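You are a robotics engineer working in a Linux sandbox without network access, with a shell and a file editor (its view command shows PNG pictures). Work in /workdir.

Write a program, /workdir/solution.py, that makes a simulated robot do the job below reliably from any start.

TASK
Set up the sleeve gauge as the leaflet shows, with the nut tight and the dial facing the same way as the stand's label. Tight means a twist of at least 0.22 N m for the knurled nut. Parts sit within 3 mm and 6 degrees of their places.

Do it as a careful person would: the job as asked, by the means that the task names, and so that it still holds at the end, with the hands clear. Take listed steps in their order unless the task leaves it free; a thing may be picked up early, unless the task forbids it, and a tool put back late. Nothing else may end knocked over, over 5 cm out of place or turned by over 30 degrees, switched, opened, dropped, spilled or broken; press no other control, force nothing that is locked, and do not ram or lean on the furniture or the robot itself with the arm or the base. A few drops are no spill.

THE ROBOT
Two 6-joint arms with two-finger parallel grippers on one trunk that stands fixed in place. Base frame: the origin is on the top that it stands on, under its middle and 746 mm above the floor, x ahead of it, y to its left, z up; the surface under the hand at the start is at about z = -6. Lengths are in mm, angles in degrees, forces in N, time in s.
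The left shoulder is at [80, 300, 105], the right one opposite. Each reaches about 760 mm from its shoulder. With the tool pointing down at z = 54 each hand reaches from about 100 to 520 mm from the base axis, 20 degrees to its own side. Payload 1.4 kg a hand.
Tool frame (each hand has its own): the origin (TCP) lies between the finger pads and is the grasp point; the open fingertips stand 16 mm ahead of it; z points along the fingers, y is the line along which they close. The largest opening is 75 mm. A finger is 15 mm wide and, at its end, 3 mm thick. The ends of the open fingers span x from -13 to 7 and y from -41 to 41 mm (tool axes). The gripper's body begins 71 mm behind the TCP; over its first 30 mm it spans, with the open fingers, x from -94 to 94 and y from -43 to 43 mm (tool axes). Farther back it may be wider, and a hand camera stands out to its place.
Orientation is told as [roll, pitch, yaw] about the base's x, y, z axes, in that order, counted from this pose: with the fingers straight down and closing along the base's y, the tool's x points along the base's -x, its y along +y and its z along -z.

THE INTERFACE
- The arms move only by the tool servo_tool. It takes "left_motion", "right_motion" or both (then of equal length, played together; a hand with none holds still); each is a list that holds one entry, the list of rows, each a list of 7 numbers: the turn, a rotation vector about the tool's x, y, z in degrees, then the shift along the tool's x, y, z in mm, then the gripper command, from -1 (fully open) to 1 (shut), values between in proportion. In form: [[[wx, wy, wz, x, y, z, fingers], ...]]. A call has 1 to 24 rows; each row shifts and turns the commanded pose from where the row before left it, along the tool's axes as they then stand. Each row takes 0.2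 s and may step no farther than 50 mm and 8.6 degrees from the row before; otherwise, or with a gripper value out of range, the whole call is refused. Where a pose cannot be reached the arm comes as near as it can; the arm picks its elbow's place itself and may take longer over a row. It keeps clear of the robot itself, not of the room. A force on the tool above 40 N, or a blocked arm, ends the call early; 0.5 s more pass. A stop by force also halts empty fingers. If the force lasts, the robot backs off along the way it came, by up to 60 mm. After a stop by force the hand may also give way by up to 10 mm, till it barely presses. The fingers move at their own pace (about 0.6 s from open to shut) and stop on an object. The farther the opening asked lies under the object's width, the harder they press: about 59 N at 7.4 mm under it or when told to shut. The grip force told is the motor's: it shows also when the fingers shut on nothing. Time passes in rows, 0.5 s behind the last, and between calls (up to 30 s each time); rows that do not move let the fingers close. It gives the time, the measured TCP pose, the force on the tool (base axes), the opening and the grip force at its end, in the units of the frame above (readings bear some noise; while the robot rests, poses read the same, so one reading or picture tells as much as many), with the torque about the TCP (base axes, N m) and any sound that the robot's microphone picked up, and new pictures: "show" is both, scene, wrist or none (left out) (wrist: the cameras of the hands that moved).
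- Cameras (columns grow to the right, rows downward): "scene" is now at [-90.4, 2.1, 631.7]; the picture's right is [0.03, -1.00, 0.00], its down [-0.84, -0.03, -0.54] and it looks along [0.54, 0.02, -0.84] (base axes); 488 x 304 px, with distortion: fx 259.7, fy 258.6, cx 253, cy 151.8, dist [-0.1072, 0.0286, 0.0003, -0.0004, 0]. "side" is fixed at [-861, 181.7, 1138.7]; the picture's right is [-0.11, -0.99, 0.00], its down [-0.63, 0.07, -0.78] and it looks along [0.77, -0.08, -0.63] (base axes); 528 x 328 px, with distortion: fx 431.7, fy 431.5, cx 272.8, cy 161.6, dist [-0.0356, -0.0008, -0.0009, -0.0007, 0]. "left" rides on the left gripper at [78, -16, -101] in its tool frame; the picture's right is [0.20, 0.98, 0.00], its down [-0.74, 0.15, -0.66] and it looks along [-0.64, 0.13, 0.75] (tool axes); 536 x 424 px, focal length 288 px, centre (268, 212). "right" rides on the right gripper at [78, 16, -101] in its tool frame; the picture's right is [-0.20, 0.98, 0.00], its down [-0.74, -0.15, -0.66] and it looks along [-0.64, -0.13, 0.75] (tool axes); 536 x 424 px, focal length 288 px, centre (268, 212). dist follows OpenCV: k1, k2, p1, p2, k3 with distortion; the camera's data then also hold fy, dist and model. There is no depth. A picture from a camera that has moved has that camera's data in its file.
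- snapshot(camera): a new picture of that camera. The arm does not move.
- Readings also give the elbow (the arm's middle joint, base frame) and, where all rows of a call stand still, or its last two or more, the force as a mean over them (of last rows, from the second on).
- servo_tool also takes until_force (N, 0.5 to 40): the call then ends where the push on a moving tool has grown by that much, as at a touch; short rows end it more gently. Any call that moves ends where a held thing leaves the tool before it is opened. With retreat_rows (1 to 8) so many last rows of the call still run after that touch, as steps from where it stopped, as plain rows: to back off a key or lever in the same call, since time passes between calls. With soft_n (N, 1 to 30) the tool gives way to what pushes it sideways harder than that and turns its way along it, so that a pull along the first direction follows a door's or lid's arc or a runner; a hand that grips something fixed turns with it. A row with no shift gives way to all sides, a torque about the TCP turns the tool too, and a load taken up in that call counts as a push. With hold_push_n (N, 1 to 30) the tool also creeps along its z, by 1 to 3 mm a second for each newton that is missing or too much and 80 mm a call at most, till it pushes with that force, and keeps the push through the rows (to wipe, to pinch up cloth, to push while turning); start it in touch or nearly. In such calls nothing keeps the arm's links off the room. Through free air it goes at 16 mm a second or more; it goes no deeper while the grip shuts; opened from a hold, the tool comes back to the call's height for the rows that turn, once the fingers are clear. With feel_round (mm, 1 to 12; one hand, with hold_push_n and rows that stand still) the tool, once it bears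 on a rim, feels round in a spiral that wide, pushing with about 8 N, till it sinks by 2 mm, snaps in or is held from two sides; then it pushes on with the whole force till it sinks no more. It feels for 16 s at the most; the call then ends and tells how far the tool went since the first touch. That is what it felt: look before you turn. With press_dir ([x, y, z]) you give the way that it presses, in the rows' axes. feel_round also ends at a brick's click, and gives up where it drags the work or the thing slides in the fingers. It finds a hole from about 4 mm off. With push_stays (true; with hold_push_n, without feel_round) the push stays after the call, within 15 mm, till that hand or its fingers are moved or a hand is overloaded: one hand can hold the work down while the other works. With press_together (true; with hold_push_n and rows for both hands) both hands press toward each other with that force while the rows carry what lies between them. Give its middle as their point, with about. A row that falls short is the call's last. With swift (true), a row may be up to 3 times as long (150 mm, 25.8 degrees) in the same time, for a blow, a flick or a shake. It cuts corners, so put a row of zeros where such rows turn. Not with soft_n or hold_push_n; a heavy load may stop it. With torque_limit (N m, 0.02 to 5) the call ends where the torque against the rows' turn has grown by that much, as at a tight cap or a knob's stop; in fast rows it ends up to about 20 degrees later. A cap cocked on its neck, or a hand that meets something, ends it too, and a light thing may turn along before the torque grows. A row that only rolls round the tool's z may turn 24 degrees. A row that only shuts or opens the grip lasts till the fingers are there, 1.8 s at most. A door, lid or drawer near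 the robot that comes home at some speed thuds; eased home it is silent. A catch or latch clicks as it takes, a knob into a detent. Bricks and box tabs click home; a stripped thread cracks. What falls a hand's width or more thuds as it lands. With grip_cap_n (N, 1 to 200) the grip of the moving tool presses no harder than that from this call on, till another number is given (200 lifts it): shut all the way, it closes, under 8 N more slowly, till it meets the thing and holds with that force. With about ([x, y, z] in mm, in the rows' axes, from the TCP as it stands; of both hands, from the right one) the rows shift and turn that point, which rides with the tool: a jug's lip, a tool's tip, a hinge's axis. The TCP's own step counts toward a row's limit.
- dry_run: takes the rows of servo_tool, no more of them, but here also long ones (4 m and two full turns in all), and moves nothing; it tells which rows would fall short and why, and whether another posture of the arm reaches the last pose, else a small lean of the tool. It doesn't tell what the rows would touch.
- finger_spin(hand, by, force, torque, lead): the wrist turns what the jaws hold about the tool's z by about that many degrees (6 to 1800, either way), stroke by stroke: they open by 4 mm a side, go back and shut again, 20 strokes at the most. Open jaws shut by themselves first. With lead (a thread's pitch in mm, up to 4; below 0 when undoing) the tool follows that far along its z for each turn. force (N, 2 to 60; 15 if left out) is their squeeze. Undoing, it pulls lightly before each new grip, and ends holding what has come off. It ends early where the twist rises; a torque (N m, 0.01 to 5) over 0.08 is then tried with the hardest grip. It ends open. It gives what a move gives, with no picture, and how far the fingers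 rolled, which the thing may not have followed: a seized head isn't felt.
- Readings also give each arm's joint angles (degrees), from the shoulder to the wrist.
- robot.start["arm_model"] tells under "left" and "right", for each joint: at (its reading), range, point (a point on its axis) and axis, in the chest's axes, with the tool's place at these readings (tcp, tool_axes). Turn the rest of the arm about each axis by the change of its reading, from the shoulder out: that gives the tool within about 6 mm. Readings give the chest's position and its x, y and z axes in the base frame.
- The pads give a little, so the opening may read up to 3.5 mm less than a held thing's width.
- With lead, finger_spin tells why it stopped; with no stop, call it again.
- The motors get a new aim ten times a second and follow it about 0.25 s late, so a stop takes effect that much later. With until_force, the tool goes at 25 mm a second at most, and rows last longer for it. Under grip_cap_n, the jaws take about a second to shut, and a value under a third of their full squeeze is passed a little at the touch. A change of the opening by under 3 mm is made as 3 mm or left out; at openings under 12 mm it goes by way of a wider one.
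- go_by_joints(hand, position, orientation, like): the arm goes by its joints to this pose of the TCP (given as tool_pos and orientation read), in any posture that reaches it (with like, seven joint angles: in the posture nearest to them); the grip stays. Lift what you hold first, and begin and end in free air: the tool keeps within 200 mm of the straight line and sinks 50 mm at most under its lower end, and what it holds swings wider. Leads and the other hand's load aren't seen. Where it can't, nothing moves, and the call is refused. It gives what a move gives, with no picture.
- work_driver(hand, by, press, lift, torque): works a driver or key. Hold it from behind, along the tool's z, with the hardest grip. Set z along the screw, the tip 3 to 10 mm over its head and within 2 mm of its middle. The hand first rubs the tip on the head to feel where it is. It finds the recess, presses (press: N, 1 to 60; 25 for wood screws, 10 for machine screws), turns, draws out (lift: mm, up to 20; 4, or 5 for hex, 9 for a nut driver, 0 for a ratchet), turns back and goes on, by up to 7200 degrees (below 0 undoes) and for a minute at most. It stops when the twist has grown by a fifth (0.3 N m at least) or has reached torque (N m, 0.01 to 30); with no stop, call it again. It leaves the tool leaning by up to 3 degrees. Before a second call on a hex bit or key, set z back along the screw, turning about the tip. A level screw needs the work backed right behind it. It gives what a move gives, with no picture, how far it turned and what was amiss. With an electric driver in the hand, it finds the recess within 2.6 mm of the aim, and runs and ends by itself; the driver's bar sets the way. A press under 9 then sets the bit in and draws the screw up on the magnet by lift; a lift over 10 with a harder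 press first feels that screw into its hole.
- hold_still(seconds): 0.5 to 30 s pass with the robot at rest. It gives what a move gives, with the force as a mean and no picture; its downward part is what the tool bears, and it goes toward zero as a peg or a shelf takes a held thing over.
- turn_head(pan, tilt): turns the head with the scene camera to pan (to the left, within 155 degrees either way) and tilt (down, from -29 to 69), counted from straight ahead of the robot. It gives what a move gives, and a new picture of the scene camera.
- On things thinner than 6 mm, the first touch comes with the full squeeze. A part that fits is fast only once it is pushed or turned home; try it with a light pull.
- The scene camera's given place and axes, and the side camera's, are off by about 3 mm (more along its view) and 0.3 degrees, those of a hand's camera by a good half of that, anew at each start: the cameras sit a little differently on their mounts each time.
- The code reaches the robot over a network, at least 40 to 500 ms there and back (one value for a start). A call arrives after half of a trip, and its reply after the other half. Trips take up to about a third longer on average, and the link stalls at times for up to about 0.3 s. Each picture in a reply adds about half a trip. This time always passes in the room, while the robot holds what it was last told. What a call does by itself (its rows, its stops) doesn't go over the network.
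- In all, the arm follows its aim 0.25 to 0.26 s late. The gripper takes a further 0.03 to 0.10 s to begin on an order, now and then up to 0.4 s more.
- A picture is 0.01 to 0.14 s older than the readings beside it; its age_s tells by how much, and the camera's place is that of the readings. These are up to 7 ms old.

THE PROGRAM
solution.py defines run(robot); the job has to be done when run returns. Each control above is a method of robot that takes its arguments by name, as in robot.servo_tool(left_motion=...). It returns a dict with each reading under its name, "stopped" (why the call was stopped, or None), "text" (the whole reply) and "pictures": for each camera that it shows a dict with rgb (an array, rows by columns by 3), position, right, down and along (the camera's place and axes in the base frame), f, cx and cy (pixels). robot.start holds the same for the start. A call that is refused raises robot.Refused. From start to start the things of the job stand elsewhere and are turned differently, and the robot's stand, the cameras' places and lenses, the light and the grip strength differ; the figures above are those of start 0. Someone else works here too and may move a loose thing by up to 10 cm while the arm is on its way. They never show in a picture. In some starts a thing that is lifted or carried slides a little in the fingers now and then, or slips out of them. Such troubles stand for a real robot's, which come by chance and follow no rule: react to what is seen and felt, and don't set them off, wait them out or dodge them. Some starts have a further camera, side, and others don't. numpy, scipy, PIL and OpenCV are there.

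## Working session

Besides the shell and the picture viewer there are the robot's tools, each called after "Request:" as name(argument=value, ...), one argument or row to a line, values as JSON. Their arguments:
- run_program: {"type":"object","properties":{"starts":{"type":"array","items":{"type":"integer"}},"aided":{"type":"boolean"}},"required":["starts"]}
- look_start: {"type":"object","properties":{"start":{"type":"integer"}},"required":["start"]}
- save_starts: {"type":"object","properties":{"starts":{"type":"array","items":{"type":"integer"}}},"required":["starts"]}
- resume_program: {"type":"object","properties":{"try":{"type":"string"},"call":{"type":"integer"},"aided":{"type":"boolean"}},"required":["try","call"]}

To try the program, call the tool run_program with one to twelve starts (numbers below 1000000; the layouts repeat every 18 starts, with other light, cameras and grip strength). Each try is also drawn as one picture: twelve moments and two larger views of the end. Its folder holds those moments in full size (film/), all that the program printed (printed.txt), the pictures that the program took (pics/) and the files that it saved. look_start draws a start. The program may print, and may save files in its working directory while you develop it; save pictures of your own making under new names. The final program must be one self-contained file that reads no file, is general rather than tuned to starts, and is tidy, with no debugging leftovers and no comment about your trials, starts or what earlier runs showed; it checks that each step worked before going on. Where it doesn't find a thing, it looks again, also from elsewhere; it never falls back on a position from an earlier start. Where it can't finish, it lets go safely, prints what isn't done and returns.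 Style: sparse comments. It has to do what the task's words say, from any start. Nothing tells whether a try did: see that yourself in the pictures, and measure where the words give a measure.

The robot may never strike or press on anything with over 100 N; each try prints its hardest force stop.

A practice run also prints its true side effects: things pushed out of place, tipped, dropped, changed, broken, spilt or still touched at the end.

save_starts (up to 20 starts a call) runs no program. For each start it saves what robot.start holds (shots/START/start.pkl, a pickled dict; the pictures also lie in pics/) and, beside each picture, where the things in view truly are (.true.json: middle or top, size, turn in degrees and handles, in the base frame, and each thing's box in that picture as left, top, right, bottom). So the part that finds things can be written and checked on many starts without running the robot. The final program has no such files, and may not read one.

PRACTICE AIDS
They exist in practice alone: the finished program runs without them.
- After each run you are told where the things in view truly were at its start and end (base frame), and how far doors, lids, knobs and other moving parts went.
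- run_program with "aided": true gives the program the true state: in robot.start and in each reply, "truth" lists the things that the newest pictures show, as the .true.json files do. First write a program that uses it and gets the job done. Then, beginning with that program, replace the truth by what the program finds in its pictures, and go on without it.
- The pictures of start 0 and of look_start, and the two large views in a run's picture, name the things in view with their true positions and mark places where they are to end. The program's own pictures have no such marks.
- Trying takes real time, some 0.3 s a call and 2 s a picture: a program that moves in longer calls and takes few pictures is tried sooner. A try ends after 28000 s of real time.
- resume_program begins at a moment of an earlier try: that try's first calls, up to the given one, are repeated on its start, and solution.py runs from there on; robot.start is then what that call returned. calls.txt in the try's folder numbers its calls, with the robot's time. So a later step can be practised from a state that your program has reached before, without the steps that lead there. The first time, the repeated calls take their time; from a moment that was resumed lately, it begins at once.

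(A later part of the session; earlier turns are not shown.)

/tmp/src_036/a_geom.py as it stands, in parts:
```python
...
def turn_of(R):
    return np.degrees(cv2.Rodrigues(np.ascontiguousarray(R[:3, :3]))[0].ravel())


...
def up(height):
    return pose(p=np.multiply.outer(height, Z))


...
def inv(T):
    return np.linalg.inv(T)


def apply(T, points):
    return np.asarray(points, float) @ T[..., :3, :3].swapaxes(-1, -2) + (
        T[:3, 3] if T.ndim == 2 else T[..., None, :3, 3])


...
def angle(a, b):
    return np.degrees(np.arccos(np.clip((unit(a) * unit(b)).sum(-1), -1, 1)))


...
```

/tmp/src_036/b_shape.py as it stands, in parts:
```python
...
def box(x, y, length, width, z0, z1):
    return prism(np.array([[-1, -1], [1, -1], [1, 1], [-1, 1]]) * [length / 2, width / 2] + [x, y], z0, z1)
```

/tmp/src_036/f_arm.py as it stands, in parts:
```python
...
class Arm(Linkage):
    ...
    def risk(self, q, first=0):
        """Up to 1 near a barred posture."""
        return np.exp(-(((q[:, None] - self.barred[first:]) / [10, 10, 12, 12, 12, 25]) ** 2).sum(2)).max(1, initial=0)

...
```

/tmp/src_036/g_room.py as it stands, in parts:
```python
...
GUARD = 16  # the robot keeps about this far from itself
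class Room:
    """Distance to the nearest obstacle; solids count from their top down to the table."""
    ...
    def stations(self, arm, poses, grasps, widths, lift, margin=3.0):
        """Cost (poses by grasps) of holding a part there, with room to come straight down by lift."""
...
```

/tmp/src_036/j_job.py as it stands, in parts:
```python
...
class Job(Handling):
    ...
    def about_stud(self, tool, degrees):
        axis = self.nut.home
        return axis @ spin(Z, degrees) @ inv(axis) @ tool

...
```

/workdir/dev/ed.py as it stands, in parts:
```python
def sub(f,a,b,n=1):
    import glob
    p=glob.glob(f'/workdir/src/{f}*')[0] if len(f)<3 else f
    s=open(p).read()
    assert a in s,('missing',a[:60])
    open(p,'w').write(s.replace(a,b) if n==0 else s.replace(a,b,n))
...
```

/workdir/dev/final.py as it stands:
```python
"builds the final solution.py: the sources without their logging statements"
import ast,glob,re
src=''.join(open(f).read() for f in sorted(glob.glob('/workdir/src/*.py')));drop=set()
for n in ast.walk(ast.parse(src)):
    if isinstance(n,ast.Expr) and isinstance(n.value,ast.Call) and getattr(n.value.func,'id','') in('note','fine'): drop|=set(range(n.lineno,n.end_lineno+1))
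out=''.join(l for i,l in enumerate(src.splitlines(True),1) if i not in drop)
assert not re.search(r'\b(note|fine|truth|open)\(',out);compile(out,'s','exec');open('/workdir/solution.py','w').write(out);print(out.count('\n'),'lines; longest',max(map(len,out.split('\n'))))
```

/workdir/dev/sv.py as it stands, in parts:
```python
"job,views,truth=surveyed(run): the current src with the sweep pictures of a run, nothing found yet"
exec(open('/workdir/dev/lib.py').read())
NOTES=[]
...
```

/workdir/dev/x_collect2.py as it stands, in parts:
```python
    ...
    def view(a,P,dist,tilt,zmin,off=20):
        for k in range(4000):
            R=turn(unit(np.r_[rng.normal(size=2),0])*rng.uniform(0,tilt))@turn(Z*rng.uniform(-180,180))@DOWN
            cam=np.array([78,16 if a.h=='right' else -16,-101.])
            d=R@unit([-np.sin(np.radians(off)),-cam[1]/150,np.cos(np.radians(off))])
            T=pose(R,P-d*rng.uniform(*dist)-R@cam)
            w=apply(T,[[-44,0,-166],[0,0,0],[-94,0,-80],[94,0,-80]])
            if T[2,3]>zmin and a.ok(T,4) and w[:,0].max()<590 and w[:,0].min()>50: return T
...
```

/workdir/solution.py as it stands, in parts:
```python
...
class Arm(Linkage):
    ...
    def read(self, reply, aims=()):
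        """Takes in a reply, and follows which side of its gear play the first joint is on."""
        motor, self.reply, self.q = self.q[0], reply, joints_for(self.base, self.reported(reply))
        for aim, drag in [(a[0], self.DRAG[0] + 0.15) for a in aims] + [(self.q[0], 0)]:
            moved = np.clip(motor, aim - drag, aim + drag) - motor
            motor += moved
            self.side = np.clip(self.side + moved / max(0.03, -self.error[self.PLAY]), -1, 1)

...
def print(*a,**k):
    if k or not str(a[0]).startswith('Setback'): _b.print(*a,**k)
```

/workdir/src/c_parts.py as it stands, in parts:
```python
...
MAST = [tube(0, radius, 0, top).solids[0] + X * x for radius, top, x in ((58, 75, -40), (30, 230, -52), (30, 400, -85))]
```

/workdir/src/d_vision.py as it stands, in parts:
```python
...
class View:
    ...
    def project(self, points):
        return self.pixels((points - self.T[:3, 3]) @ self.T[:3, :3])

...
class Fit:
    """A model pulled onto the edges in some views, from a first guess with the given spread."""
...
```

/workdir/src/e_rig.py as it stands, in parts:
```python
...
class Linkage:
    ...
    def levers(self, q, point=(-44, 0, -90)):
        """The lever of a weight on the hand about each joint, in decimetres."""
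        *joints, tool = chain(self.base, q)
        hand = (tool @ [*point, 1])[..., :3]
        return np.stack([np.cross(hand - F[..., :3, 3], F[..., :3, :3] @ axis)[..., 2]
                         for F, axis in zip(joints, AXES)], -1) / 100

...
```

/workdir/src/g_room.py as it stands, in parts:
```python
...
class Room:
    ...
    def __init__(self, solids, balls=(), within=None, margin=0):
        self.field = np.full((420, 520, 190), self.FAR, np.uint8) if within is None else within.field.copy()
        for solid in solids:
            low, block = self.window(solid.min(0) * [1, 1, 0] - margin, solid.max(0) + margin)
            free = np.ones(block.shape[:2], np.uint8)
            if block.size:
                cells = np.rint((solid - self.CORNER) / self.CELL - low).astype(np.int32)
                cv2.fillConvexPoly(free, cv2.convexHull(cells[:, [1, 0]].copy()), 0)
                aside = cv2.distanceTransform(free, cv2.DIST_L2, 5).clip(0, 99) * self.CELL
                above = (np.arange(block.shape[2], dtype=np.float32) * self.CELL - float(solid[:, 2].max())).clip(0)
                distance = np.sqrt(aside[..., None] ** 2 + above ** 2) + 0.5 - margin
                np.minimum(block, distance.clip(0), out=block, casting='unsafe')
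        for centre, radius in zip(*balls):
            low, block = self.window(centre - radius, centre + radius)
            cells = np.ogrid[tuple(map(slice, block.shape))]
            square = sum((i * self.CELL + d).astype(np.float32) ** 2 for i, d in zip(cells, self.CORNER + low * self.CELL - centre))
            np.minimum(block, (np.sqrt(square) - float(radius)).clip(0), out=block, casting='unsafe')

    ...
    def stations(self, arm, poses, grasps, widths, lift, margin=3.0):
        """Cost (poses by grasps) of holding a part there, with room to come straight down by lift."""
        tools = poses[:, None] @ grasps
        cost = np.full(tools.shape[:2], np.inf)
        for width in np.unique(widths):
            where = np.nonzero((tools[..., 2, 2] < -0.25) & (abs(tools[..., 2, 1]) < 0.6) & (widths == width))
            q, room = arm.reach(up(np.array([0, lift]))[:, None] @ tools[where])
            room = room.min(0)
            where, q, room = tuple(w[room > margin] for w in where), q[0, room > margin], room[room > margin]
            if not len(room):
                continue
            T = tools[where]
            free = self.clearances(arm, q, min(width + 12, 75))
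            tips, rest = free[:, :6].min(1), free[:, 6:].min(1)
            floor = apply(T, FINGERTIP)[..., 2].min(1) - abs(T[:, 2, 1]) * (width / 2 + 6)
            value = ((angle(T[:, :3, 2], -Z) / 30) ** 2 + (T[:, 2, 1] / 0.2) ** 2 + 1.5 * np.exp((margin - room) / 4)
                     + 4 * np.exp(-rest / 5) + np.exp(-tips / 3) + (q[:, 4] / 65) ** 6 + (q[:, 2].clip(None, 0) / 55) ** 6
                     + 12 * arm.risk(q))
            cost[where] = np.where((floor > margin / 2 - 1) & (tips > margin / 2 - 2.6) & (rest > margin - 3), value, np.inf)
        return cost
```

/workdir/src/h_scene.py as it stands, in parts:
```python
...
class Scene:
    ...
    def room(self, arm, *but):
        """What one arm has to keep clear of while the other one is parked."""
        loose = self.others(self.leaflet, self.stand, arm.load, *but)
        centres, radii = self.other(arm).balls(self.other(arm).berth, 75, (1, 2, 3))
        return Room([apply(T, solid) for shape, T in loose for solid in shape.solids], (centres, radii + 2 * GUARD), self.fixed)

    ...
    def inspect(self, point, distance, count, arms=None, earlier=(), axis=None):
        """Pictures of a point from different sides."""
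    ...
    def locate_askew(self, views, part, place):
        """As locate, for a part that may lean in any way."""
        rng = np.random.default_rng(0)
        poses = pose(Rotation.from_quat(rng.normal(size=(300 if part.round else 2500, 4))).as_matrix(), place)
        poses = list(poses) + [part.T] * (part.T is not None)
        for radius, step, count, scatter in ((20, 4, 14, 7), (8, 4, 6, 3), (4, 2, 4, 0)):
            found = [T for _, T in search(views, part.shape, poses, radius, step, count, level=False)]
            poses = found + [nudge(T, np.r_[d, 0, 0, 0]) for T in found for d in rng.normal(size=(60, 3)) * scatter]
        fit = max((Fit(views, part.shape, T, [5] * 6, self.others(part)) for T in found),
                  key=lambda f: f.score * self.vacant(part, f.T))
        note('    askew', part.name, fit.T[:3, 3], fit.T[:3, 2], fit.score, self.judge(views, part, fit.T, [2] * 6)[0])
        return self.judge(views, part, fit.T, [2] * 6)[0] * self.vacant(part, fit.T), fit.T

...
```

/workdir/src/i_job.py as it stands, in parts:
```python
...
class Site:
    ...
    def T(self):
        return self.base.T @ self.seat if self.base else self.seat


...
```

```bash
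cd /workdir && cat src/i_job.py src/j_job.py
```

```text
# ---------------------------------------------------------------- handling

GAPE = 16


class Site:
    """A place for a part: `seat` in the frame of the thing `base`, or on the table if there is none.
    The part meets it `entry` above the seat, and is let go `drop` above it."""

    def __init__(self, base, seat, entry=0.0, drop=0.0, cost=0.0):
        self.base, self.seat, self.entry, self.drop, self.cost = base, seat, entry, drop, cost
        self.lift = max(entry + 14, 32)

    @property
    def T(self):
        return self.base.T @ self.seat if self.base else self.seat


class Handling(Scene):
    """Taking parts and putting them down."""

    def in_seat(self, part, T):
        seat = part.home
        miss = min((gap(seat @ like, T) for like in part.alike), key=norm)
        if part.round:
            miss[:3] -= seat[:3, 2] * (miss[:3] @ seat[:3, 2])
        return norm(miss[3:]) < 2.3 and norm(miss[:3] / [8, 8, 4]) < 1

    def stopovers(self, part, rests=()):
        """Free places where a part can be laid down and taken anew."""
        free = cv2.distanceTransform((self.bare & ~self.taken(part)).astype(np.uint8), cv2.DIST_L2, 5) * 3
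        reach = np.sort([norm(TABLE[..., :2] - arm.base[:2, 3], axis=2) for arm in self.arms], 0)
        merit = np.minimum(free - min(part.radius, 40) - 15, 40) * (abs(reach[0] - 345) < 125) / (1 + reach[1] / 200)
        rests = rests or [rest for rest in part.rests if np.allclose(rest, part.resting(rest))]
        sites = []
        for _ in range(8):
            if merit.max() > 0:
                spot = TABLE.reshape(-1, 3)[merit.argmax()].astype(float)
                merit *= norm(TABLE - spot, axis=2) > 100
                sites += [Site(None, flat(spot, yaw) @ rest, cost=2.0 * (k > 0))
                          for k, rest in enumerate(rests) for yaw in part.headings(rest) if yaw % 30 == 0]
        sites = [site for site in sites
                 if sample(free, (apply(site.T, part.shape.corners) - TABLE[0, 0])[:, 1::-1] / 3).min() > 12]
        if part is self.dial:
            holes = [(self.holder, (-35, 0, 63), 5.0), (self.beam, part.seat[:3, 3], 3.0)][:1 + (self.beam in self.fitted)]
            sites += [Site(base, flat(at, yaw) @ spin(X, 90), part.entry, cost=cost)
                      for base, at, cost in holes if base.T is not None for yaw in every(10)]
        return sites

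    def plan(self, part, goals):
        """The next carry on the cheapest way to a goal: arm, grasp, site, and how the part is
        counted among its like poses at either end."""
        rooms = [self.room(arm, part) for arm in self.arms]
        sites, table = [], []
        for more in (lambda: [Site(None, part.T, cost=np.inf), *goals], lambda: self.stopovers(part)):
            for site in more():
                sites.append(site)
                table.append([room.stations(arm, up(site.drop) @ site.T @ part.alike, part.grasps, part.widths, site.lift)
                              for arm, room in zip(self.arms, rooms)])
            costs, extra = np.min(table, 2), np.array([site.cost for site in sites])
            ahead = np.where([site in goals for site in sites], 0, np.inf)
            for _ in range(4):
                onward = costs + (ahead + extra)[:, None, None]
                total = costs + onward.min(0) + part.costs + 4
                ahead = np.minimum(ahead, total.min((1, 2)))
            if ahead[0] < 15:
                break
        if not np.isfinite(ahead[0]):
            return None
        a, g = np.unravel_index(total[0].argmin(), total[0].shape)
        n = onward[:, a, g].argmin()
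        note(f'  plan {part.name} {self.arms[a].hand} grasp {g} site {n} cost {ahead[0]:.1f} pick {costs[0, a, g]:.1f} put {costs[n, a, g]:.1f}')
        return self.arms[a], g, sites[n], *(part.alike[table[k][a][:, g].argmin()] for k in (0, n))

    @staticmethod
    def hover(arm, tool):
        return next((height for height in (55, 44) if arm.reach(up(height) @ tool)[1] > 3), 32)

    def approves(self, arm, tool, lift):
        """Whether the robot is willing to come down to a pose."""
        above, down = arm.posture(up(np.array([lift, 0])) @ tool)
        with contextlib.suppress(Setback):
            if arm.permits([*self.room(arm).route(arm, above), down]):
                return True
        arm.bar(down)
        return False

    def fetch(self, part, goals):
        """Takes a part by a plan that the robot approves of; gives the arm, the site and the like pose."""
        for _ in range(12):
            if (plan := self.plan(part, goals)) is None:
                break
            arm, g, site, taken_as, put_as = plan
            self.park(self.other(arm))
            arm.grip(part.widths[g] + GAPE)
            start, end = part.T @ taken_as @ part.grasps[g], site.T @ put_as @ part.grasps[g]
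            if self.approves(arm, start, self.hover(arm, start)) and self.approves(arm, end, site.lift):
                self.take(arm, part, g, taken_as)
                return arm, site, put_as
        raise OutOfReach(f'the {part.name} cannot be taken where it lies')

    def make_room(self, part):
        """Lays aside a loose part that is close to this one."""
        def distance(other):
            return norm((other.T - part.T)[:2, 3])
        loose = [p for p in self.parts if p is not part and p.T is not None and p not in self.fitted]
        for neighbour in sorted(loose, key=distance):
            if distance(neighbour) < 150:
                with contextlib.suppress(OutOfReach):
                    self.find(neighbour)
                    sites = [site for site in self.stopovers(neighbour) if distance(site) > 180]
                    return self.place(*self.fetch(neighbour, sites))

    def approach(self, arm, part, grasp):
        """Brings the open fingers round a part, looking on the way; gives the part's pose."""
        hover = self.hover(arm, part.T @ grasp)
        self.move(arm, arm.posture(up(hover) @ part.T @ grasp))
        for height in (hover / 2, 4):
            T = self.sight(self.look(arm), part)
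            if T is None:
                raise Setback(f'the {part.name} has been moved')
            arm.glide(up(height) @ T @ grasp)
        arm.settle(T @ grasp)
        return T

    def take(self, arm, part, g, like):
        grasp, width = like @ part.grasps[g], part.widths[g]
        T = self.approach(arm, part, grasp)
        held = inv(T @ like) @ arm.tool @ pose(p=PAD)
        note('  grasp miss', gap(T @ grasp, arm.tool), 'tilt', angle(arm.tool[:3, 2], -Z).round())
        arm.grip(0)
        note('  width', arm.width)
        if abs(arm.width + 1 - width) > 4:
            arm.grip(width + GAPE)
            raise Setback(f'the fingers did not close on the {part.name}')
        # Closing fingers square the part up and centre it between them.
        across = part.grasps[g][:3, 1]
        held = nudge(held, np.r_[np.degrees(np.cross(held[:3, 1], across)), -across * (held[:3, 3] @ across)])
        if part.level and norm((T - self.stand.T)[:2, 3]) > 90:
            part.origins = [Site(None, T, drop=1.0, cost=-0.5)]
        arm.load, arm.hold, arm.girth, part.T = part, pose(p=PAD) @ inv(held), arm.width, None
        self.withdraw(arm)

    def check_hold(self, arm, view):
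        """Measures how the part sits in the fingers."""
        tool, part = arm.tool, arm.load
        axes = np.kron(np.eye(2), tool[:3, :3])
        firm, slid = (axes * np.square(spread) @ axes.T for spread in ([0.5, 0.9, 0.5, 0.7, 0.3, 0.7], [1, 6, 1, 4, 0.4, 4]))
        fits = [Fit([view], part.shape, tool @ arm.hold, spread, self.others(part), reach)
                for spread, reach in ((firm, 6), (slid, 16))]
        moved = fits[1].score > fits[0].score + 0.06
        note('    hold', part.name, f'{fits[0].score:.2f} n{fits[0].count}', gap(arm.hold, inv(tool) @ fits[0].T), *[f'SLID {fits[1].score:.2f}', gap(arm.hold, inv(tool) @ fits[1].T)] * int(moved))
        arm.hold = inv(tool) @ fits[int(moved)].blend(view, tool @ arm.hold, slid if moved else firm)
        if part in (self.nut, self.dial) and self.vote(view, part, tool @ arm.hold) < -1.5:
            arm.hold = arm.hold @ OVER
            raise Setback(f'the {part.name} is held the wrong way round')

    def line_up(self, arm, site, like, aside):
        """Brings the held part just above its site; gives the tool's pose for the seat and the part's foot."""
        for height in (site.entry + 7, site.entry + 3)[:1 + bool(site.base)]:
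            view = self.look(arm)
            self.check_hold(arm, view)
            base = self.sight(view, site.base) if site.base else None
            T = pose(p=aside) @ (site.T if base is None else base @ site.seat) @ like
            tool = T @ inv(arm.hold)
            foot = apply(inv(tool), np.r_[T[:2, 3], apply(T, arm.load.shape.corners)[:, 2].min()])
            note('    off', gap(up(height) @ T, arm.tool @ arm.hold))
            arm.settle(up(height) @ tool, foot, 0.6 if site.base else 1.5)
        return tool, foot

    def lower(self, arm, tool, foot, bottom):
        """Lowers the held part step by step, swaying it where it catches; gives the height at which it stopped."""
        def height():
            return (apply(arm.tool, foot) - apply(tool, foot))[2]
        level, sways = height(), list(circle(1.8, 8))
        while height() > bottom + 0.7 and level > height() - 6:
            if sways and height() > max(level + 2.5, bottom + 4):
                level, aside = height() - 3.5, sways.pop()
            else:
                level, aside = min(level - (2.5 if level > bottom + 2 else 1.5), height() - 1), 0
            arm.correct(pose(p=Z * level + aside) @ tool, foot)
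            fine(f'      level {level:.1f}', aside, apply(arm.tool, foot) - apply(tool, foot), gap(tool, arm.tool)[:3], np.array(arm.reply[arm.hand + '_force']))
        return height()

    def put(self, arm, site, like):
        self.move(arm, arm.posture(up(site.lift) @ site.T @ like @ inv(arm.hold)))
        for aside in [np.zeros(3)] * 2 + list(circle(1.3, 5)):
            tool, foot = self.line_up(arm, site, like, aside)
            left = self.lower(arm, tool, foot, site.drop)
            note('  lowered', arm.load.name, f'{left - site.drop:.1f}', apply(arm.tool, foot) - apply(tool, foot), 'tilt', angle(arm.tool[:3, 2], -Z).round())
            if left < site.drop + np.clip(site.entry / 3, 3, 9):
                if site.drop:
                    arm.settle(up(site.drop) @ tool, foot, 0.8)
                return
            note('  BLOCKED')
            arm.glide(up(max(4, site.entry + 7 - left)) @ arm.tool)
        raise Setback(f'the {arm.load.name} does not go in')

    def release(self, arm, T):
        arm.relax()
        arm.load.T, arm.load.level, arm.load = T, True, None
        arm.grip(arm.width + GAPE)
        self.withdraw(arm)

    def place(self, arm, site, like):
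        self.put(arm, site, like)
        self.release(arm, site.T)

    def set_aside(self, arm):
        """Puts down what the hand holds, wherever that is easiest."""
        part, room, grasp = arm.load, self.room(arm), inv(arm.hold)[None]
        hanging = part.resting(pose(DOWN @ arm.hold[:3, :3]))
        for sites in (self.stopovers(part) + part.origins, self.stopovers(part, [hanging])):
            costs = np.array([room.stations(arm, site.T @ part.alike, grasp, np.array([arm.width]), site.lift, 1)[:, 0]
                              + 10 * site.cost for site in sites])
            if np.isfinite(costs).any():
                n, k = np.unravel_index(costs.argmin(), costs.shape)
                return self.place(arm, sites[n], part.alike[k])
        raise Setback(f'there is no place to put the {part.name} down')

    def recover(self):
        """After a setback, gets the hands empty and out in the open."""
        for arm in self.arms:
            if arm.load:
                with contextlib.suppress(Setback):
                    arm.grip(0)
            if not arm.parked and self.room(arm).clearance(arm, arm.q[None])[0] < 20:
                arm.relax()
                if not arm.load and arm.width > arm.opening + 2:
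                    arm.grip(arm.width + GAPE)
                self.withdraw(arm)
            arm.regain()
            if arm.load:
                self.set_aside(arm)

    def withdraw(self, arm):
        """Takes the hand straight up, or back along its fingers, as far as it may go."""
        tool = arm.tool
        for back, length in itertools.product((0, 0.5, 2), (48, 32, 20)):
            goal = pose(p=length * unit(Z - back * tool[:3, 2])) @ tool
            q, room = arm.reach(goal)
            if room > 0 and arm.reach(tool)[1] > -3:
                if arm.permits([np.clip(q + arm.trim + arm.DRAG * np.sign(q - arm.q), *arm.limits)]):
                    return arm.glide(goal)
        if arm.permits([q := arm.q - 6 * np.eye(6)[1]]):
            arm.follow([q], 0.4)


# ----------------------------------------------------------------- the job

PITCH, TIGHT = 1.75, 0.4  # the twist that is read includes some friction of the joints


class Job(Handling):
    """The leaflet's steps, each one checked and tried again if need be."""

    troubled = False

    def seated(self, part, views):
        """Whether the views show a part in its seat, rather than somewhere near it."""
        seat, others = part.home, self.others(part)
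        fit = Fit(views, part.shape, seat, [0.02, 0.02, 2, 2, 2, 0.1], others)
        rival = max((Fit(views, part.shape, up(h) @ seat, [3] * 6, others, 12) for h in (0, 6)), key=lambda f: f.score)
        note('  seated', part.name, f'{fit.score:.2f} n{fit.count}', gap(seat, fit.T)[2:], f'{rival.score:.2f}', gap(seat, rival.T))
        part.level = fit.score > 0.25 and self.in_seat(part, (rival if rival.score > fit.score + 0.12 else fit).T)
        part.T = fit.T if part.level else rival.T
        return part.level

    def views_of(self, part):
        """Two views of a part's seat, each placed by the part's base as it shows there."""
        views = [self.look(arm) for arm in self.arms if not arm.parked]
        views += self.inspect(part.home[:3, 3], 200, 2 - len(views), earlier=views)
        seen = [(view, inv(T) @ view.T) for view in views if (T := self.sight(view, part.base)) is not None]
        for view, eye in seen:
            view.T = part.base.T @ eye
        return views

    def confirm(self, part):
        views = self.views_of(part)
        if self.seated(part, views) and part is self.dial and self.turned_over(views, part, part.T):
            part.T = part.T @ OVER
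        return part.level and self.in_seat(part, part.T)

    def about_stud(self, tool, degrees):
        axis = self.nut.home
        return axis @ spin(Z, degrees) @ inv(axis) @ tool

    def arc(self, arm, room, tool, lift):
        """How far the tool can swing about the stud either way, at this height and lifted."""
        yaws = np.arange(-235, 236, 5)
        (q, low), (_, high) = (arm.reach(self.about_stud(up(h) @ tool, yaws)) for h in (0, lift))
        free = room.clearances(arm, np.nan_to_num(q), 50)
        good = (low > 4) & (high > 3) & (free[:, 6:].min(1) > 0) & (free[:, 30:].min(1) > 10)
        runs = ndimage.label(good | (yaws == 0))[0]
        return yaws[runs == runs[yaws == 0]][[0, -1]]

    def stroke(self, arm, start, degrees, step):
        """Turns the held nut clockwise; tells whether it came tight."""
        for turns in np.linspace(0, degrees, 4 * (degrees // step + 1) + 1)[1:].reshape(-1, 4):
            arm.trail(up(-turns * PITCH / 360) @ self.about_stud(start, -turns), 1)
            if arm.twist > TIGHT:
                arm.send([arm.aim] * 4)
            fine('      twist', turns[-1], arm.twist, arm.aim - arm.q, arm.reply[f'{arm.hand}_gripper_force'])
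            if tight := arm.twist > TIGHT:
                break
        arm.relax()
        return tight

    def start_nut(self, arm, site, like):
        """Presses the nut on the stud and turns it, till it stands a light pull; gives how far it was turned."""
        low, high = self.arc(arm, self.room(arm), site.T @ like @ inv(arm.hold), site.lift)
        high = min(high - 5, max(0, low + 160))
        span, like = max(0, high - low - 5), spin(Z, high) @ like
        for _ in range(6):
            self.put(arm, site, like)
            self.stroke(arm, up(-3) @ site.T @ like @ inv(arm.hold), span, 15)
            height = arm.tool[2, 3]
            arm.settle(up(9) @ arm.tool, tolerance=3.5, tries=3)
            note('  pull', span, f'{arm.tool[2, 3] - height:.1f}', np.array(arm.reply[arm.hand + '_force']), gap(site.T, arm.tool @ arm.hold)[3:])
            if arm.tool[2, 3] < height + 4.4:
                break
            arm.glide(up(8) @ arm.tool)
        self.release(arm, site.T)
        return span

    def run_nut_down(self, turned):
        nut, seat, options = self.nut, self.nut.home, []
        for arm in self.arms:
            room = self.room(arm, nut)
            costs = room.stations(arm, seat @ nut.alike, nut.grasps, nut.widths, 30)
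            for g in np.flatnonzero(np.isfinite(costs.min(0)) & (nut.costs == 0)):
                tool = seat @ nut.alike[costs[:, g].argmin()] @ nut.grasps[g]
                low, high = self.arc(arm, room, tool, 30)
                span = min(high - low - 5, 180)
                options.append((span - 5 * costs[:, g].min(), span, arm, self.about_stud(tool, (low + high + span) / 2)))
        _, span, arm, tool = max(options, key=lambda option: option[0], default=(0, 0, None, None))
        if span < 15:
            raise Setback('there is no room to turn the nut')
        note('  strokes', arm.hand, span, 'tilt', angle(tool[:3, 2], -Z).round(), 'first', turned)
        self.park(self.other(arm))
        arm.grip(52)
        self.move(arm, arm.posture(up(30) @ tool))
        tight = 0
        while (left := nut.entry - turned * PITCH / 360) > -6:
            start, nut.T, nut.level = up(max(0, left)) @ tool, up(max(0, left)) @ seat, False
            arm.settle(start)
            arm.grip(28)
            if abs(arm.width - 35) > 3:
                break
            tight = tight + 1 if self.stroke(arm, up(-1) @ arm.tool, span, 21 if left > 2 else 7) else 0
            arm.grip(52)
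            if tight == 2:
                note('  tight after', turned)
                return self.withdraw(arm)
            back = (heading(start[:3, 1]) - heading(arm.tool[:3, 1]) + 30) % 360 - 30
            arm.trail(self.about_stud(start, np.linspace(-back, 0, 30)), 1)
            turned += back
        raise Setback('the nut does not come tight')

    def attempt(self, part):
        """One carry of a part toward its seat; tells whether it is seated after that."""
        goal = Site(part.base, part.seat, part.entry, part.drop)
        if part is self.nut:
            goal = Site(self.stand, up(part.entry) @ part.seat, 2)
        elif part.T is not None and not part.level and norm((part.T - goal.T)[:2, 3]) < 40 and self.confirm(part):
            return True
        self.find(part)
        offset = (part.T - goal.T)[:3, 3]
        if part is self.nut and norm(offset[:2]) < 3 and angle(part.T[:3, 2], Z) < 12:
            self.run_nut_down(-offset[2] * 360 / PITCH)
        elif self.in_seat(part, part.T):
            return True
        else:
            try:
                arm, site, like = self.fetch(part, [goal])
            except OutOfReach:
                self.make_room(part)
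                raise
            if part is self.nut and site is goal:
                self.run_nut_down(self.start_nut(arm, site, like))
            else:
                self.place(arm, site, like)
            if site is not goal:
                return False
        return self.confirm(part)

    def persist(self, step, *arguments, tries=10):
        """Repeats a step until it tells of success, getting over setbacks in between."""
        for _ in range(tries):
            try:
                if self.troubled:
                    self.recover()
                self.troubled = False
                if step(*arguments):
                    return True
            except (Setback, self.robot.Refused, ValueError) as trouble:
                print('Setback:', trouble)
                note('SETBACK', trouble, *[traceback.format_exc()] * (not isinstance(trouble, Setback)))
                self.troubled = True
        return False

    def assemble(self):
        if not self.persist(self.survey, tries=3):
            return
        for part in self.parts:
            if part.T is None:
                self.persist(self.find, part, tries=1)
        for part in self.parts:
            note('==', part.name)
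            if part is self.beam and not self.persist(self.confirm, self.sleeve, tries=3):
                if not self.persist(self.attempt, self.sleeve, tries=4):
                    return self.fitted.remove(self.sleeve)
            if part is self.dial:
                self.persist(self.confirm, self.beam, tries=2)
            if not self.persist(self.attempt, part):
                return
            self.fitted.append(part)

    def stand_back(self):
        self.recover()
        for arm in self.arms:
            self.park(arm)
        return True


def run(robot):
    job = Job(robot)
    job.assemble()
    clear = job.persist(job.stand_back, tries=3)
    if missing := [part.name for part in job.parts if part not in job.fitted]:
        print('Not done:', ', '.join(missing))
    else:
        print('The gauge is set up.' if clear else 'The gauge is set up, but the hands are not clear of it.')
```

```bash
cd /workdir && python dev/final.py && awk 'length>120{print FILENAME": "FNR": "length}' solution.py; python -m pyflakes solution.py 2>&1 | head; cat > dev/un.py <<'E'
import ast,collections,re
s=open('/workdir/solution.py').read();t=ast.parse(s)
loads=collections.Counter(n.id for n in ast.walk(t) if isinstance(n,ast.Name) and isinstance(n.ctx,ast.Load))
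attrs=collections.Counter(n.attr for n in ast.walk(t) if isinstance(n,ast.Attribute) and isinstance(n.ctx,ast.Load))
for n in ast.walk(t):
    if isinstance(n,(ast.FunctionDef,ast.ClassDef)) and not loads[n.name] and not attrs[n.name] and not n.name.startswith('__'): print('unused def',n.name,n.lineno)
    if isinstance(n,ast.Attribute) and isinstance(n.ctx,ast.Store) and not attrs[n.attr]: print('unused attr',n.attr,n.lineno)
    if isinstance(n,ast.Name) and isinstance(n.ctx,ast.Store) and not loads[n.id] and not attrs[n.id] and n.id!='_': print('unused name',n.id,n.lineno)
    if isinstance(n,(ast.Import,ast.ImportFrom)):
        for a in n.names:
            if not loads[a.asname or a.name]: print('unused import',a.name)
    if isinstance(n,ast.FunctionDef):
        l={x.id for x in ast.walk(n) if isinstance(x,ast.Name) and isinstance(x.ctx,ast.Load)}
        st={x.id for x in ast.walk(n) if isinstance(x,ast.Name) and isinstance(x.ctx,ast.Store)}|{a.arg for a in n.args.args}
        if st-l-{'_','self'}: print('unused local',n.name,st-l-{'_','self'})
E
python dev/un.py; grep -n '#' solution.py
```

```text
1925 lines; longest 132
solution.py: 698: 124
solution.py: 841: 121
solution.py: 991: 132
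solution.py: 1050: 121
solution.py: 1058: 125
solution.py: 1086: 122
solution.py: 1088: 125
solution.py: 1170: 124
solution.py: 1185: 128
solution.py: 1335: 121
solution.py: 1403: 121
solution.py: 1492: 121
solution.py: 1552: 123
solution.py: 1565: 122
solution.py: 1652: 125
solution.py: 1831: 121
python3.13: No module named pyflakes
unused def run 1918
31:# ---------------------------------------------------------------- geometry
105:# -------------------------------------------------------------- kinematics
143:# ------------------------------------------------------------ part models
150:    par = 1.0  # how well the edges show, against those of a plain part
389:    # In an off-centre grasp one finger wedges a round part off whatever it has rolled against.
414:# ------------------------------------------------------------ robot models
458:# ------------------------------------------------------------------ vision
639:# ------------------------------------------------------------- calibration
789:# ------------------------------------------------------------------ motion
795:    GIVE = np.array([0.7, 0.7, 0.7, 5.4, 5.4, 5.4])  # degrees for each kg and dm
965:# ---------------------------------------------------------------- planning
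968:GUARD = 16  # the robot keeps about this far from itself
1092:# --------------------------------------------------------------- the scene
1100:WALL = box(0, 336, 1600, 400, 0, 600)  # behind the leaflet
1508:# ---------------------------------------------------------------- handling
1640:        # Closing fingers square the part up and centre it between them.
1748:# ----------------------------------------------------------------- the job
1750:PITCH, TIGHT = 1.75, 0.4  # the twist that is read includes some friction of the joints
```

```bash
cd /workdir && cat dev/ed.py && awk 'length>120{print FNR": "$0}' solution.py
```

```text
def sub(f,a,b,n=1):
    import glob
    p=glob.glob(f'/workdir/src/{f}*')[0] if len(f)<3 else f
    s=open(p).read()
    assert a in s,('missing',a[:60])
    open(p,'w').write(s.replace(a,b) if n==0 else s.replace(a,b,n))
def between(f,a,z,b):
    import glob
    p=glob.glob(f'/workdir/src/{f}*')[0] if len(f)<3 else f
    s=open(p).read();i=s.index(a);j=s.index(z,i+1) if z else len(s)
    open(p,'w').write(s[:i]+b+s[j:])
698:         return self.error[self.OFFSET] + self.error[self.SAG] * self.levers(q) + np.eye(6)[0] * side * self.error[self.PLAY]
841:         return {f'{self.hand}_motion': [[[*map(float, turn_of(D)), *map(float, D[:3, 3]), float(1 - self.opening / 37.5)]
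991:             square = sum((i * self.CELL + d).astype(np.float32) ** 2 for i, d in zip(cells, self.CORNER + low * self.CELL - centre))
1050:         azimuth, tilt, roll, stretch = np.random.default_rng(0).uniform((0, 0, 0, 0.9), (360, 60, 360, 1.4), (5000, 4)).T
1058:             cost += 2 * np.exp(-(angle(sight, point - T[:3, 3]) / 30) ** 2) + 0.4 * (tools @ arm.camera)[:, :3, 0] @ T[:3, 0]
1086:                      + 4 * np.exp(-rest / 5) + np.exp(-tips / 3) + (q[:, 4] / 65) ** 6 + (q[:, 2].clip(None, 0) / 55) ** 6
1088:             cost[where] = np.where((floor > margin / 2 - 1) & (tips > margin / 2 - 2.6) & (rest > margin - 3), value, np.inf)
1170:         guarded = [box(*arm.base[:2, 3], 72, 192, 0, 56).solids[0] for arm in self.arms] + [MAST[0] * [1, 1.1, 1.1] + X * 8]
1185:         return Room([apply(T, solid) for shape, T in loose for solid in shape.solids], (centres, radii + 2 * GUARD), self.fixed)
1335:             busy = cv2.blur((np.hypot(view.du, view.dv)[..., 0] > 4 + view.grain) * view.clear * np.float32(1), (21, 21))
1403:         fits = [Fit([view], thing.shape, thing.T, spread * scale, others, reach) for scale, reach in ((0.4, 5), (1, 12))]
1492:                 tilted_score, tilted = self.locate_askew(views + self.inspect(place, 260, 1, earlier=views), part, place)
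1552:             holes = [(self.holder, (-35, 0, 63), 5.0), (self.beam, part.seat[:3, 3], 3.0)][:1 + (self.beam in self.fitted)]
1565:                 table.append([room.stations(arm, up(site.drop) @ site.T @ part.alike, part.grasps, part.widths, site.lift)
1652:         firm, slid = (axes * np.square(spread) @ axes.T for spread in ([0.5, 0.9, 0.5, 0.7, 0.3, 0.7], [1, 6, 1, 4, 0.4, 4]))
1831:                 options.append((span - 5 * costs[:, g].min(), span, arm, self.about_stud(tool, (low + high + span) / 2)))
```

```bash
cd /workdir && cp -r src /tmp/src_040 && cat > /tmp/e.py <<'E'
import sys;sys.path.insert(0,'/workdir/dev')
from ed import *
sub('e',"""        return self.error[self.OFFSET] + self.error[self.SAG] * self.levers(q) + np.eye(6)[0] * side * self.error[self.PLAY]
""","""        play = np.eye(6)[0] * side * self.error[self.PLAY]
        return self.error[self.OFFSET] + self.error[self.SAG] * self.levers(q) + play
""")
sub('f',"""        return {f'{self.hand}_motion': [[[*map(float, turn_of(D)), *map(float, D[:3, 3]), float(1 - self.opening / 37.5)]
                                         for D in inv(poses[:-1]) @ poses[1:]]]}
""","""        rows = [np.r_[turn_of(D), D[:3, 3], 1 - self.opening / 37.5].tolist() for D in inv(poses[:-1]) @ poses[1:]]
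        return {f'{self.hand}_motion': [rows]}
""")
sub('g',"""            cells = np.ogrid[tuple(map(slice, block.shape))]
            square = sum((i * self.CELL + d).astype(np.float32) ** 2 for i, d in zip(cells, self.CORNER + low * self.CELL - centre))
""","""            cells, corner = np.ogrid[tuple(map(slice, block.shape))], self.CORNER + low * self.CELL - centre
            square = sum((i * self.CELL + d).astype(np.float32) ** 2 for i, d in zip(cells, corner))
""")
sub('g',"""        azimuth, tilt, roll, stretch = np.random.default_rng(0).uniform((0, 0, 0, 0.9), (360, 60, 360, 1.4), (5000, 4)).T
""","""        rng = np.random.default_rng(0)
        azimuth, tilt, roll, stretch = rng.uniform((0, 0, 0, 0.9), (360, 60, 360, 1.4), (5000, 4)).T
""")
sub('g',"""            cost += 2 * np.exp(-(angle(sight, point - T[:3, 3]) / 30) ** 2) + 0.4 * (tools @ arm.camera)[:, :3, 0] @ T[:3, 0]
""","""            cost += 2 * np.exp(-(angle(sight, point - T[:3, 3]) / 30) ** 2)
            cost += 0.4 * (tools @ arm.camera)[:, :3, 0] @ T[:3, 0]
""")
sub('g',"""            value = ((angle(T[:, :3, 2], -Z) / 30) ** 2 + (T[:, 2, 1] / 0.2) ** 2 + 1.5 * np.exp((margin - room) / 4)
                     + 4 * np.exp(-rest / 5) + np.exp(-tips / 3) + (q[:, 4] / 65) ** 6 + (q[:, 2].clip(None, 0) / 55) ** 6
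                     + 12 * arm.risk(q))
            cost[where] = np.where((floor > margin / 2 - 1) & (tips > margin / 2 - 2.6) & (rest > margin - 3), value, np.inf)
""","""            lean = (angle(T[:, :3, 2], -Z) / 30) ** 2 + (T[:, 2, 1] / 0.2) ** 2
            strain = 1.5 * np.exp((margin - room) / 4) + (q[:, 4] / 65) ** 6 + (q[:, 2].clip(None, 0) / 55) ** 6
            crowding = 4 * np.exp(-rest / 5) + np.exp(-tips / 3) + 12 * arm.risk(q)
            clear = (floor > margin / 2 - 1) & (tips > margin / 2 - 2.6) & (rest > margin - 3)
            cost[where] = np.where(clear, lean + strain + crowding, np.inf)
""")
sub('h',"""        guarded = [box(*arm.base[:2, 3], 72, 192, 0, 56).solids[0] for arm in self.arms] + [MAST[0] * [1, 1.1, 1.1] + X * 8]
        self.body = Room(self.feet.solids + guarded, margin=GUARD)
""","""        guarded = [box(*arm.base[:2, 3], 72, 192, 0, 56).solids[0] for arm in self.arms]
        self.body = Room(self.feet.solids + guarded + [MAST[0] * [1, 1.1, 1.1] + X * 8], margin=GUARD)
""")
sub('h',"""        return Room([apply(T, solid) for shape, T in loose for solid in shape.solids], (centres, radii + 2 * GUARD), self.fixed)
""","""        solids = [apply(T, solid) for shape, T in loose for solid in shape.solids]
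        return Room(solids, (centres, radii + 2 * GUARD), self.fixed)
""")
sub('h',"""            busy = cv2.blur((np.hypot(view.du, view.dv)[..., 0] > 4 + view.grain) * view.clear * np.float32(1), (21, 21))
            uv = view.project(points)
""","""            edges = (np.hypot(view.du, view.dv)[..., 0] > 4 + view.grain) * view.clear
            busy, uv = cv2.blur(edges.astype(np.float32), (21, 21)), view.project(points)
""")
sub('h',"""        fits = [Fit([view], thing.shape, thing.T, spread * scale, others, reach) for scale, reach in ((0.4, 5), (1, 12))]
""","""        fits = [Fit([view], thing.shape, thing.T, spread * k, others, reach) for k, reach in ((0.4, 5), (1, 12))]
""")
sub('h',"""                tilted_score, tilted = self.locate_askew(views + self.inspect(place, 260, 1, earlier=views), part, place)
""","""                third = self.inspect(place, 260, 1, earlier=views)
                tilted_score, tilted = self.locate_askew(views + third, part, place)
""")
sub('i',"""            holes = [(self.holder, (-35, 0, 63), 5.0), (self.beam, part.seat[:3, 3], 3.0)][:1 + (self.beam in self.fitted)]
""","""            holes = [(self.holder, (-35, 0, 63), 5.0)]
            if self.beam in self.fitted:
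                holes.append((self.beam, part.seat[:3, 3], 3.0))
""")
sub('i',"""                sites.append(site)
                table.append([room.stations(arm, up(site.drop) @ site.T @ part.alike, part.grasps, part.widths, site.lift)
""","""                poses = up(site.drop) @ site.T @ part.alike
                sites.append(site)
                table.append([room.stations(arm, poses, part.grasps, part.widths, site.lift)
""")
sub('i',"""        firm, slid = (axes * np.square(spread) @ axes.T for spread in ([0.5, 0.9, 0.5, 0.7, 0.3, 0.7], [1, 6, 1, 4, 0.4, 4]))
""","""        spreads = (0.5, 0.9, 0.5, 0.7, 0.3, 0.7), (1, 6, 1, 4, 0.4, 4)
        firm, slid = (axes * np.square(spread) @ axes.T for spread in spreads)
""")
sub('j',"""                options.append((span - 5 * costs[:, g].min(), span, arm, self.about_stud(tool, (low + high + span) / 2)))
""","""                tool = self.about_stud(tool, (low + high + span) / 2)
                options.append((span - 5 * costs[:, g].min(), span, arm, tool))
""")
E
python /tmp/e.py && python dev/final.py && python dev/un.py; cat dev/s; cat dev/lay.py | head -30
```

```text
1936 lines; longest 120
unused def run 1929
python /workdir/dev/j.py $1; for r in /workdir/runs/$1*; do /workdir/dev/n ${r##*/} | grep -E "SETBACK|pull" | sed "s/^/${r##*start} /; s/SETBACK the //; s/arm stopped in row.*: the held.*/slip/; s/\(pull [^ ]* [^ ]*\).*/\1/" | cut -c1-90; done | tr '\n' ';'; date
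"distinct layouts among shots and runs"
import json,glob,pickle,collections,os
A=collections.defaultdict(set)
def sig(T):
    d={t['name']:t['centre'] for t in T};v=d.get('vee block',[0,0]);return int(v[0]),int(v[1])
for s in os.listdir('shots'):
    T=[]
    for f in glob.glob(f'shots/{s}/pics/*.true.json'):
        j=json.load(open(f));T+=j['things'] if isinstance(j,dict) else j
    A[int(s)%18,sig(T)].add(s)
for r in glob.glob('runs/0[2-9]*_start*/log.pkl'):
    if r[5:8]<'024': continue
    st=pickle.load(open(r,'rb'))[1];s=r.split('start')[1].split('/')[0]
    if 'truth' in st: A[int(s)%18,sig(st['truth'])].add('R'+s)
for k in sorted(A): print(k,*sorted(A[k]))
```

Request:
run_program(
  starts=[306,317,319,321,322,323],
)

```text
start 306: the program ran to its end; ended at 1222 s after 798 calls; force stops 0; side effects: none; picture: runs/041_start306/film.png
truly, at the start (base frame, mm): vee block middle [450.0, 109.0, 13.0], turned 19.0 degrees; test sleeve middle [322.0, 353.0, 26.0], turned -45.0 degrees; brass spacer middle [315.0, 273.0, 25.0], turned -175.0 degrees; gauge arm middle [178.0, -161.0, 4.0], turned 176.0 degrees; thick washer middle [454.0, -256.0, 23.0], turned -74.0 degrees; dial gauge middle [592.0, -152.0, 7.0], turned 57.0 degrees; knurled nut middle [201.0, 28.0, 7.0], turned -16.0 degrees; sleeve rest middle [322.0, 353.0, 9.0], turned -45.0 degrees; dial holder middle [443.0, -218.0, 13.0], turned -74.0 degrees; leaflet middle [633.0, 154.0, 130.0], turned -75.0 degrees
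truly, at the end (base frame, mm): vee block middle [294.0, 110.0, 35.0], turned 100.0 degrees; test sleeve middle [294.0, 110.0, 52.0], turned -80.0 degrees; brass spacer middle [307.0, 36.0, 47.0], turned 125.0 degrees; gauge arm middle [306.0, 49.0, 81.0], turned -81.0 degrees; thick washer middle [308.0, 37.0, 90.0], turned 51.0 degrees; dial gauge middle [295.0, 110.0, 110.0], turned -80.0 degrees; knurled nut middle [307.0, 37.0, 102.0], turned 53.0 degrees; sleeve rest middle [322.0, 354.0, 9.0], turned -45.0 degrees; dial holder middle [443.0, -218.0, 13.0], turned -74.0 degrees
The gauge is set up.

start 317: the program ran to its end; ended at 1336 s after 807 calls; force stops 0; side effects: none; picture: runs/041_start317/film.png
truly, at the start (base frame, mm): vee block middle [84.0, -124.0, 10.0], turned -142.0 degrees; test sleeve middle [198.0, -96.0, 24.0], turned -134.0 degrees; brass spacer middle [366.0, -164.0, 22.0], turned 31.0 degrees; gauge arm middle [114.0, -481.0, 1.0], turned -170.0 degrees; thick washer middle [231.0, -603.0, 20.0], turned -105.0 degrees; dial gauge middle [389.0, -279.0, 4.0], turned -8.0 degrees; knurled nut middle [344.0, -387.0, 4.0], turned -178.0 degrees; leaflet middle [568.0, -318.0, 127.0], turned -104.0 degrees; sleeve rest middle [198.0, -96.0, 6.0], turned -134.0 degrees; dial holder middle [241.0, -564.0, 10.0], turned -105.0 degrees
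truly, at the end (base frame, mm): vee block middle [250.0, -225.0, 32.0], turned 76.0 degrees; test sleeve middle [250.0, -225.0, 49.0], turned -104.0 degrees; brass spacer middle [232.0, -297.0, 44.0], turned 47.0 degrees; gauge arm middle [236.0, -285.0, 78.0], turned -104.0 degrees; dial gauge middle [251.0, -224.0, 107.0], turned -104.0 degrees; knurled nut middle [233.0, -297.0, 99.0], turned -27.0 degrees; dial holder middle [241.0, -564.0, 10.0], turned -105.0 degrees; sleeve rest middle [198.0, -96.0, 6.0], turned -135.0 degrees; leaflet middle [568.0, -318.0, 127.0], turned -104.0 degrees
Setback: the right arm stopped in row 7 (right hand): the held thing left the tool; the commanded pose is now the measured one
The gauge is set up.

start 319: the program ran to its end; ended at 2202 s after 1271 calls; force stops 0; side effects: none; picture: runs/041_start319/film.png
truly, at the start (base frame, mm): vee block middle [290.0, 181.0, 10.0], turned -156.0 degrees; test sleeve middle [246.0, 312.0, 24.0], turned -109.0 degrees; brass spacer middle [371.0, 36.0, 22.0], turned 19.0 degrees; gauge arm middle [34.0, -144.0, 1.0], turned -149.0 degrees; thick washer middle [402.0, -257.0, 20.0], turned -52.0 degrees; dial gauge middle [181.0, -50.0, 17.0], turned 64.0 degrees; knurled nut middle [421.0, -19.0, 4.0], turned -22.0 degrees; dial holder middle [377.0, -225.0, 10.0], turned -52.0 degrees; sleeve rest middle [246.0, 312.0, 6.0], turned -109.0 degrees; leaflet middle [610.0, 7.0, 128.0], turned -97.0 degrees
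truly, at the end (base frame, mm): vee block middle [262.0, 39.0, 32.0], turned -82.0 degrees; test sleeve middle [262.0, 39.0, 50.0], turned -82.0 degrees; brass spacer middle [272.0, -35.0, 44.0], turned 8.0 degrees; gauge arm middle [271.0, -23.0, 78.0], turned -82.0 degrees; dial gauge middle [160.0, 302.0, 4.0], turned 12.0 degrees; knurled nut middle [272.0, -35.0, 99.0], turned 23.0 degrees; sleeve rest middle [246.0, 312.0, 6.0], turned -109.0 degrees; dial holder middle [376.0, -225.0, 10.0], turned -52.0 degrees
Setback: the dial cannot be taken where it lies
Setback: the dial cannot be taken where it lies
Setback: the dial cannot be taken where it lies
Setback: the dial cannot be taken where it lies
Setback: the dial cannot be taken where it lies
Setback: the dial cannot be taken where it lies
Setback: the dial cannot be taken where it lies
Setback: the dial cannot be taken where it lies
Setback: the dial cannot be taken where it lies
Not done: dial

start 321: the program ran to its end; ended at 1334 s after 779 calls; force stops 0; side effects: none; picture: runs/041_start321/film.png
truly, at the start (base frame, mm): vee block middle [394.0, 293.0, 9.0], turned 89.0 degrees; test sleeve middle [411.0, 366.0, 23.0], turned -108.0 degrees; brass spacer middle [471.0, 466.0, 21.0], turned 173.0 degrees; gauge arm middle [171.0, -113.0, 0.0], turned -71.0 degrees; thick washer middle [429.0, -152.0, 19.0], turned -94.0 degrees; dial gauge middle [204.0, 70.0, 3.0], turned -53.0 degrees; knurled nut middle [235.0, 187.0, 3.0], turned 144.0 degrees; sleeve rest middle [411.0, 366.0, 5.0], turned -108.0 degrees; dial holder middle [432.0, -112.0, 9.0], turned -94.0 degrees; leaflet middle [725.0, 145.0, 126.0], turned -96.0 degrees
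truly, at the end (base frame, mm): vee block middle [369.0, 164.0, 31.0], turned 75.0 degrees; test sleeve middle [367.0, 164.0, 48.0], turned -105.0 degrees; brass spacer middle [349.0, 91.0, 43.0], turned 62.0 degrees; gauge arm middle [353.0, 103.0, 77.0], turned -105.0 degrees; thick washer middle [349.0, 91.0, 86.0], turned -99.0 degrees; dial gauge middle [368.0, 164.0, 106.0], turned -105.0 degrees; knurled nut middle [350.0, 92.0, 98.0], turned 180.0 degrees; sleeve rest middle [411.0, 366.0, 5.0], turned -109.0 degrees; dial holder middle [432.0, -112.0, 9.0], turned -95.0 degrees
The gauge is set up.

start 322: the program ran to its end; ended at 1624 s after 956 calls; force stops 0; side effects: none; picture: runs/041_start322/film.png
truly, at the start (base frame, mm): vee block middle [352.0, 193.0, 7.0], turned 161.0 degrees; test sleeve middle [532.0, 256.0, 21.0], turned -72.0 degrees; brass spacer middle [267.0, 165.0, 20.0], turned 102.0 degrees; gauge arm middle [295.0, -221.0, -2.0], turned -87.0 degrees; thick washer middle [424.0, -229.0, 17.0], turned -103.0 degrees; dial gauge middle [494.0, 95.0, 1.0], turned -121.0 degrees; knurled nut middle [189.0, 4.0, 1.0], turned 99.0 degrees; dial holder middle [433.0, -190.0, 7.0], turned -103.0 degrees; sleeve rest middle [532.0, 256.0, 3.0], turned -72.0 degrees; leaflet middle [647.0, -156.0, 125.0], turned -106.0 degrees
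truly, at the end (base frame, mm): vee block middle [328.0, 57.0, 29.0], turned 75.0 degrees; test sleeve middle [328.0, 57.0, 47.0], turned -105.0 degrees; brass spacer middle [309.0, -16.0, 42.0], turned 108.0 degrees; gauge arm middle [312.0, -3.0, 75.0], turned -105.0 degrees; thick washer middle [309.0, -15.0, 84.0], turned -84.0 degrees; dial gauge middle [328.0, 57.0, 104.0], turned -105.0 degrees; knurled nut middle [309.0, -16.0, 96.0], turned -157.0 degrees; dial holder middle [433.0, -190.0, 7.0], turned -104.0 degrees; sleeve rest middle [532.0, 256.0, 3.0], turned -72.0 degrees
Setback: the right arm stopped in row 6 (right hand): the held thing left the tool; the commanded pose is now the measured one
Setback: the right arm stopped in row 1 (right hand): the held thing left the tool; the commanded pose is now the measured one
Setback: the left arm stopped in row 7 (left hand): the held thing left the tool; the commanded pose is now the measured one
The gauge is set up.

start 323: the program ran to its end; ended at 1846 s after 1025 calls; force stops 0; side effects: none; picture: runs/041_start323/film.png
truly, at the start (base frame, mm): vee block middle [148.0, 54.0, 7.0], turned 90.0 degrees; test sleeve middle [437.0, 317.0, 21.0], turned -115.0 degrees; brass spacer middle [322.0, 170.0, 20.0], turned -165.0 degrees; gauge arm middle [486.0, 2.0, -2.0], turned 72.0 degrees; thick washer middle [382.0, -280.0, 17.0], turned -97.0 degrees; dial gauge middle [179.0, -138.0, 1.0], turned -165.0 degrees; knurled nut middle [531.0, -202.0, 1.0], turned -36.0 degrees; sleeve rest middle [437.0, 317.0, 3.0], turned -115.0 degrees; dial holder middle [387.0, -240.0, 7.0], turned -97.0 degrees; leaflet middle [669.0, 126.0, 125.0], turned -73.0 degrees
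truly, at the end (base frame, mm): vee block middle [320.0, 47.0, 29.0], turned 105.0 degrees; test sleeve middle [321.0, 47.0, 47.0], turned -75.0 degrees; brass spacer middle [339.0, -26.0, 42.0], turned 177.0 degrees; gauge arm middle [336.0, -14.0, 75.0], turned -76.0 degrees; thick washer middle [365.0, -279.0, 15.0], turned -129.0 degrees; dial gauge middle [179.0, -138.0, 1.0], turned -165.0 degrees; knurled nut middle [531.0, -202.0, 1.0], turned -36.0 degrees; sleeve rest middle [437.0, 316.0, 3.0], turned -115.0 degrees; dial holder middle [388.0, -239.0, 7.0], turned -97.0 degrees
Setback: the left arm stopped in row 9 (left hand): the held thing left the tool; the commanded pose is now the measured one
Setback: the right arm stopped in row 11 (right hand): the held thing left the tool; the commanded pose is now the measured one
Setback: the washer cannot be taken where it lies
Setback: the washer cannot be taken where it lies
Setback: the washer cannot be taken where it lies
Setback: the washer is not in sight
Setback: the washer is not in sight
Setback: the washer cannot be taken where it lies
Setback: the washer cannot be taken where it lies
Setback: the washer cannot be taken where it lies
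Setback: the washer cannot be taken where it lies
Setback: the washer cannot be taken where it lies
Not done: washer, nut, dial
```

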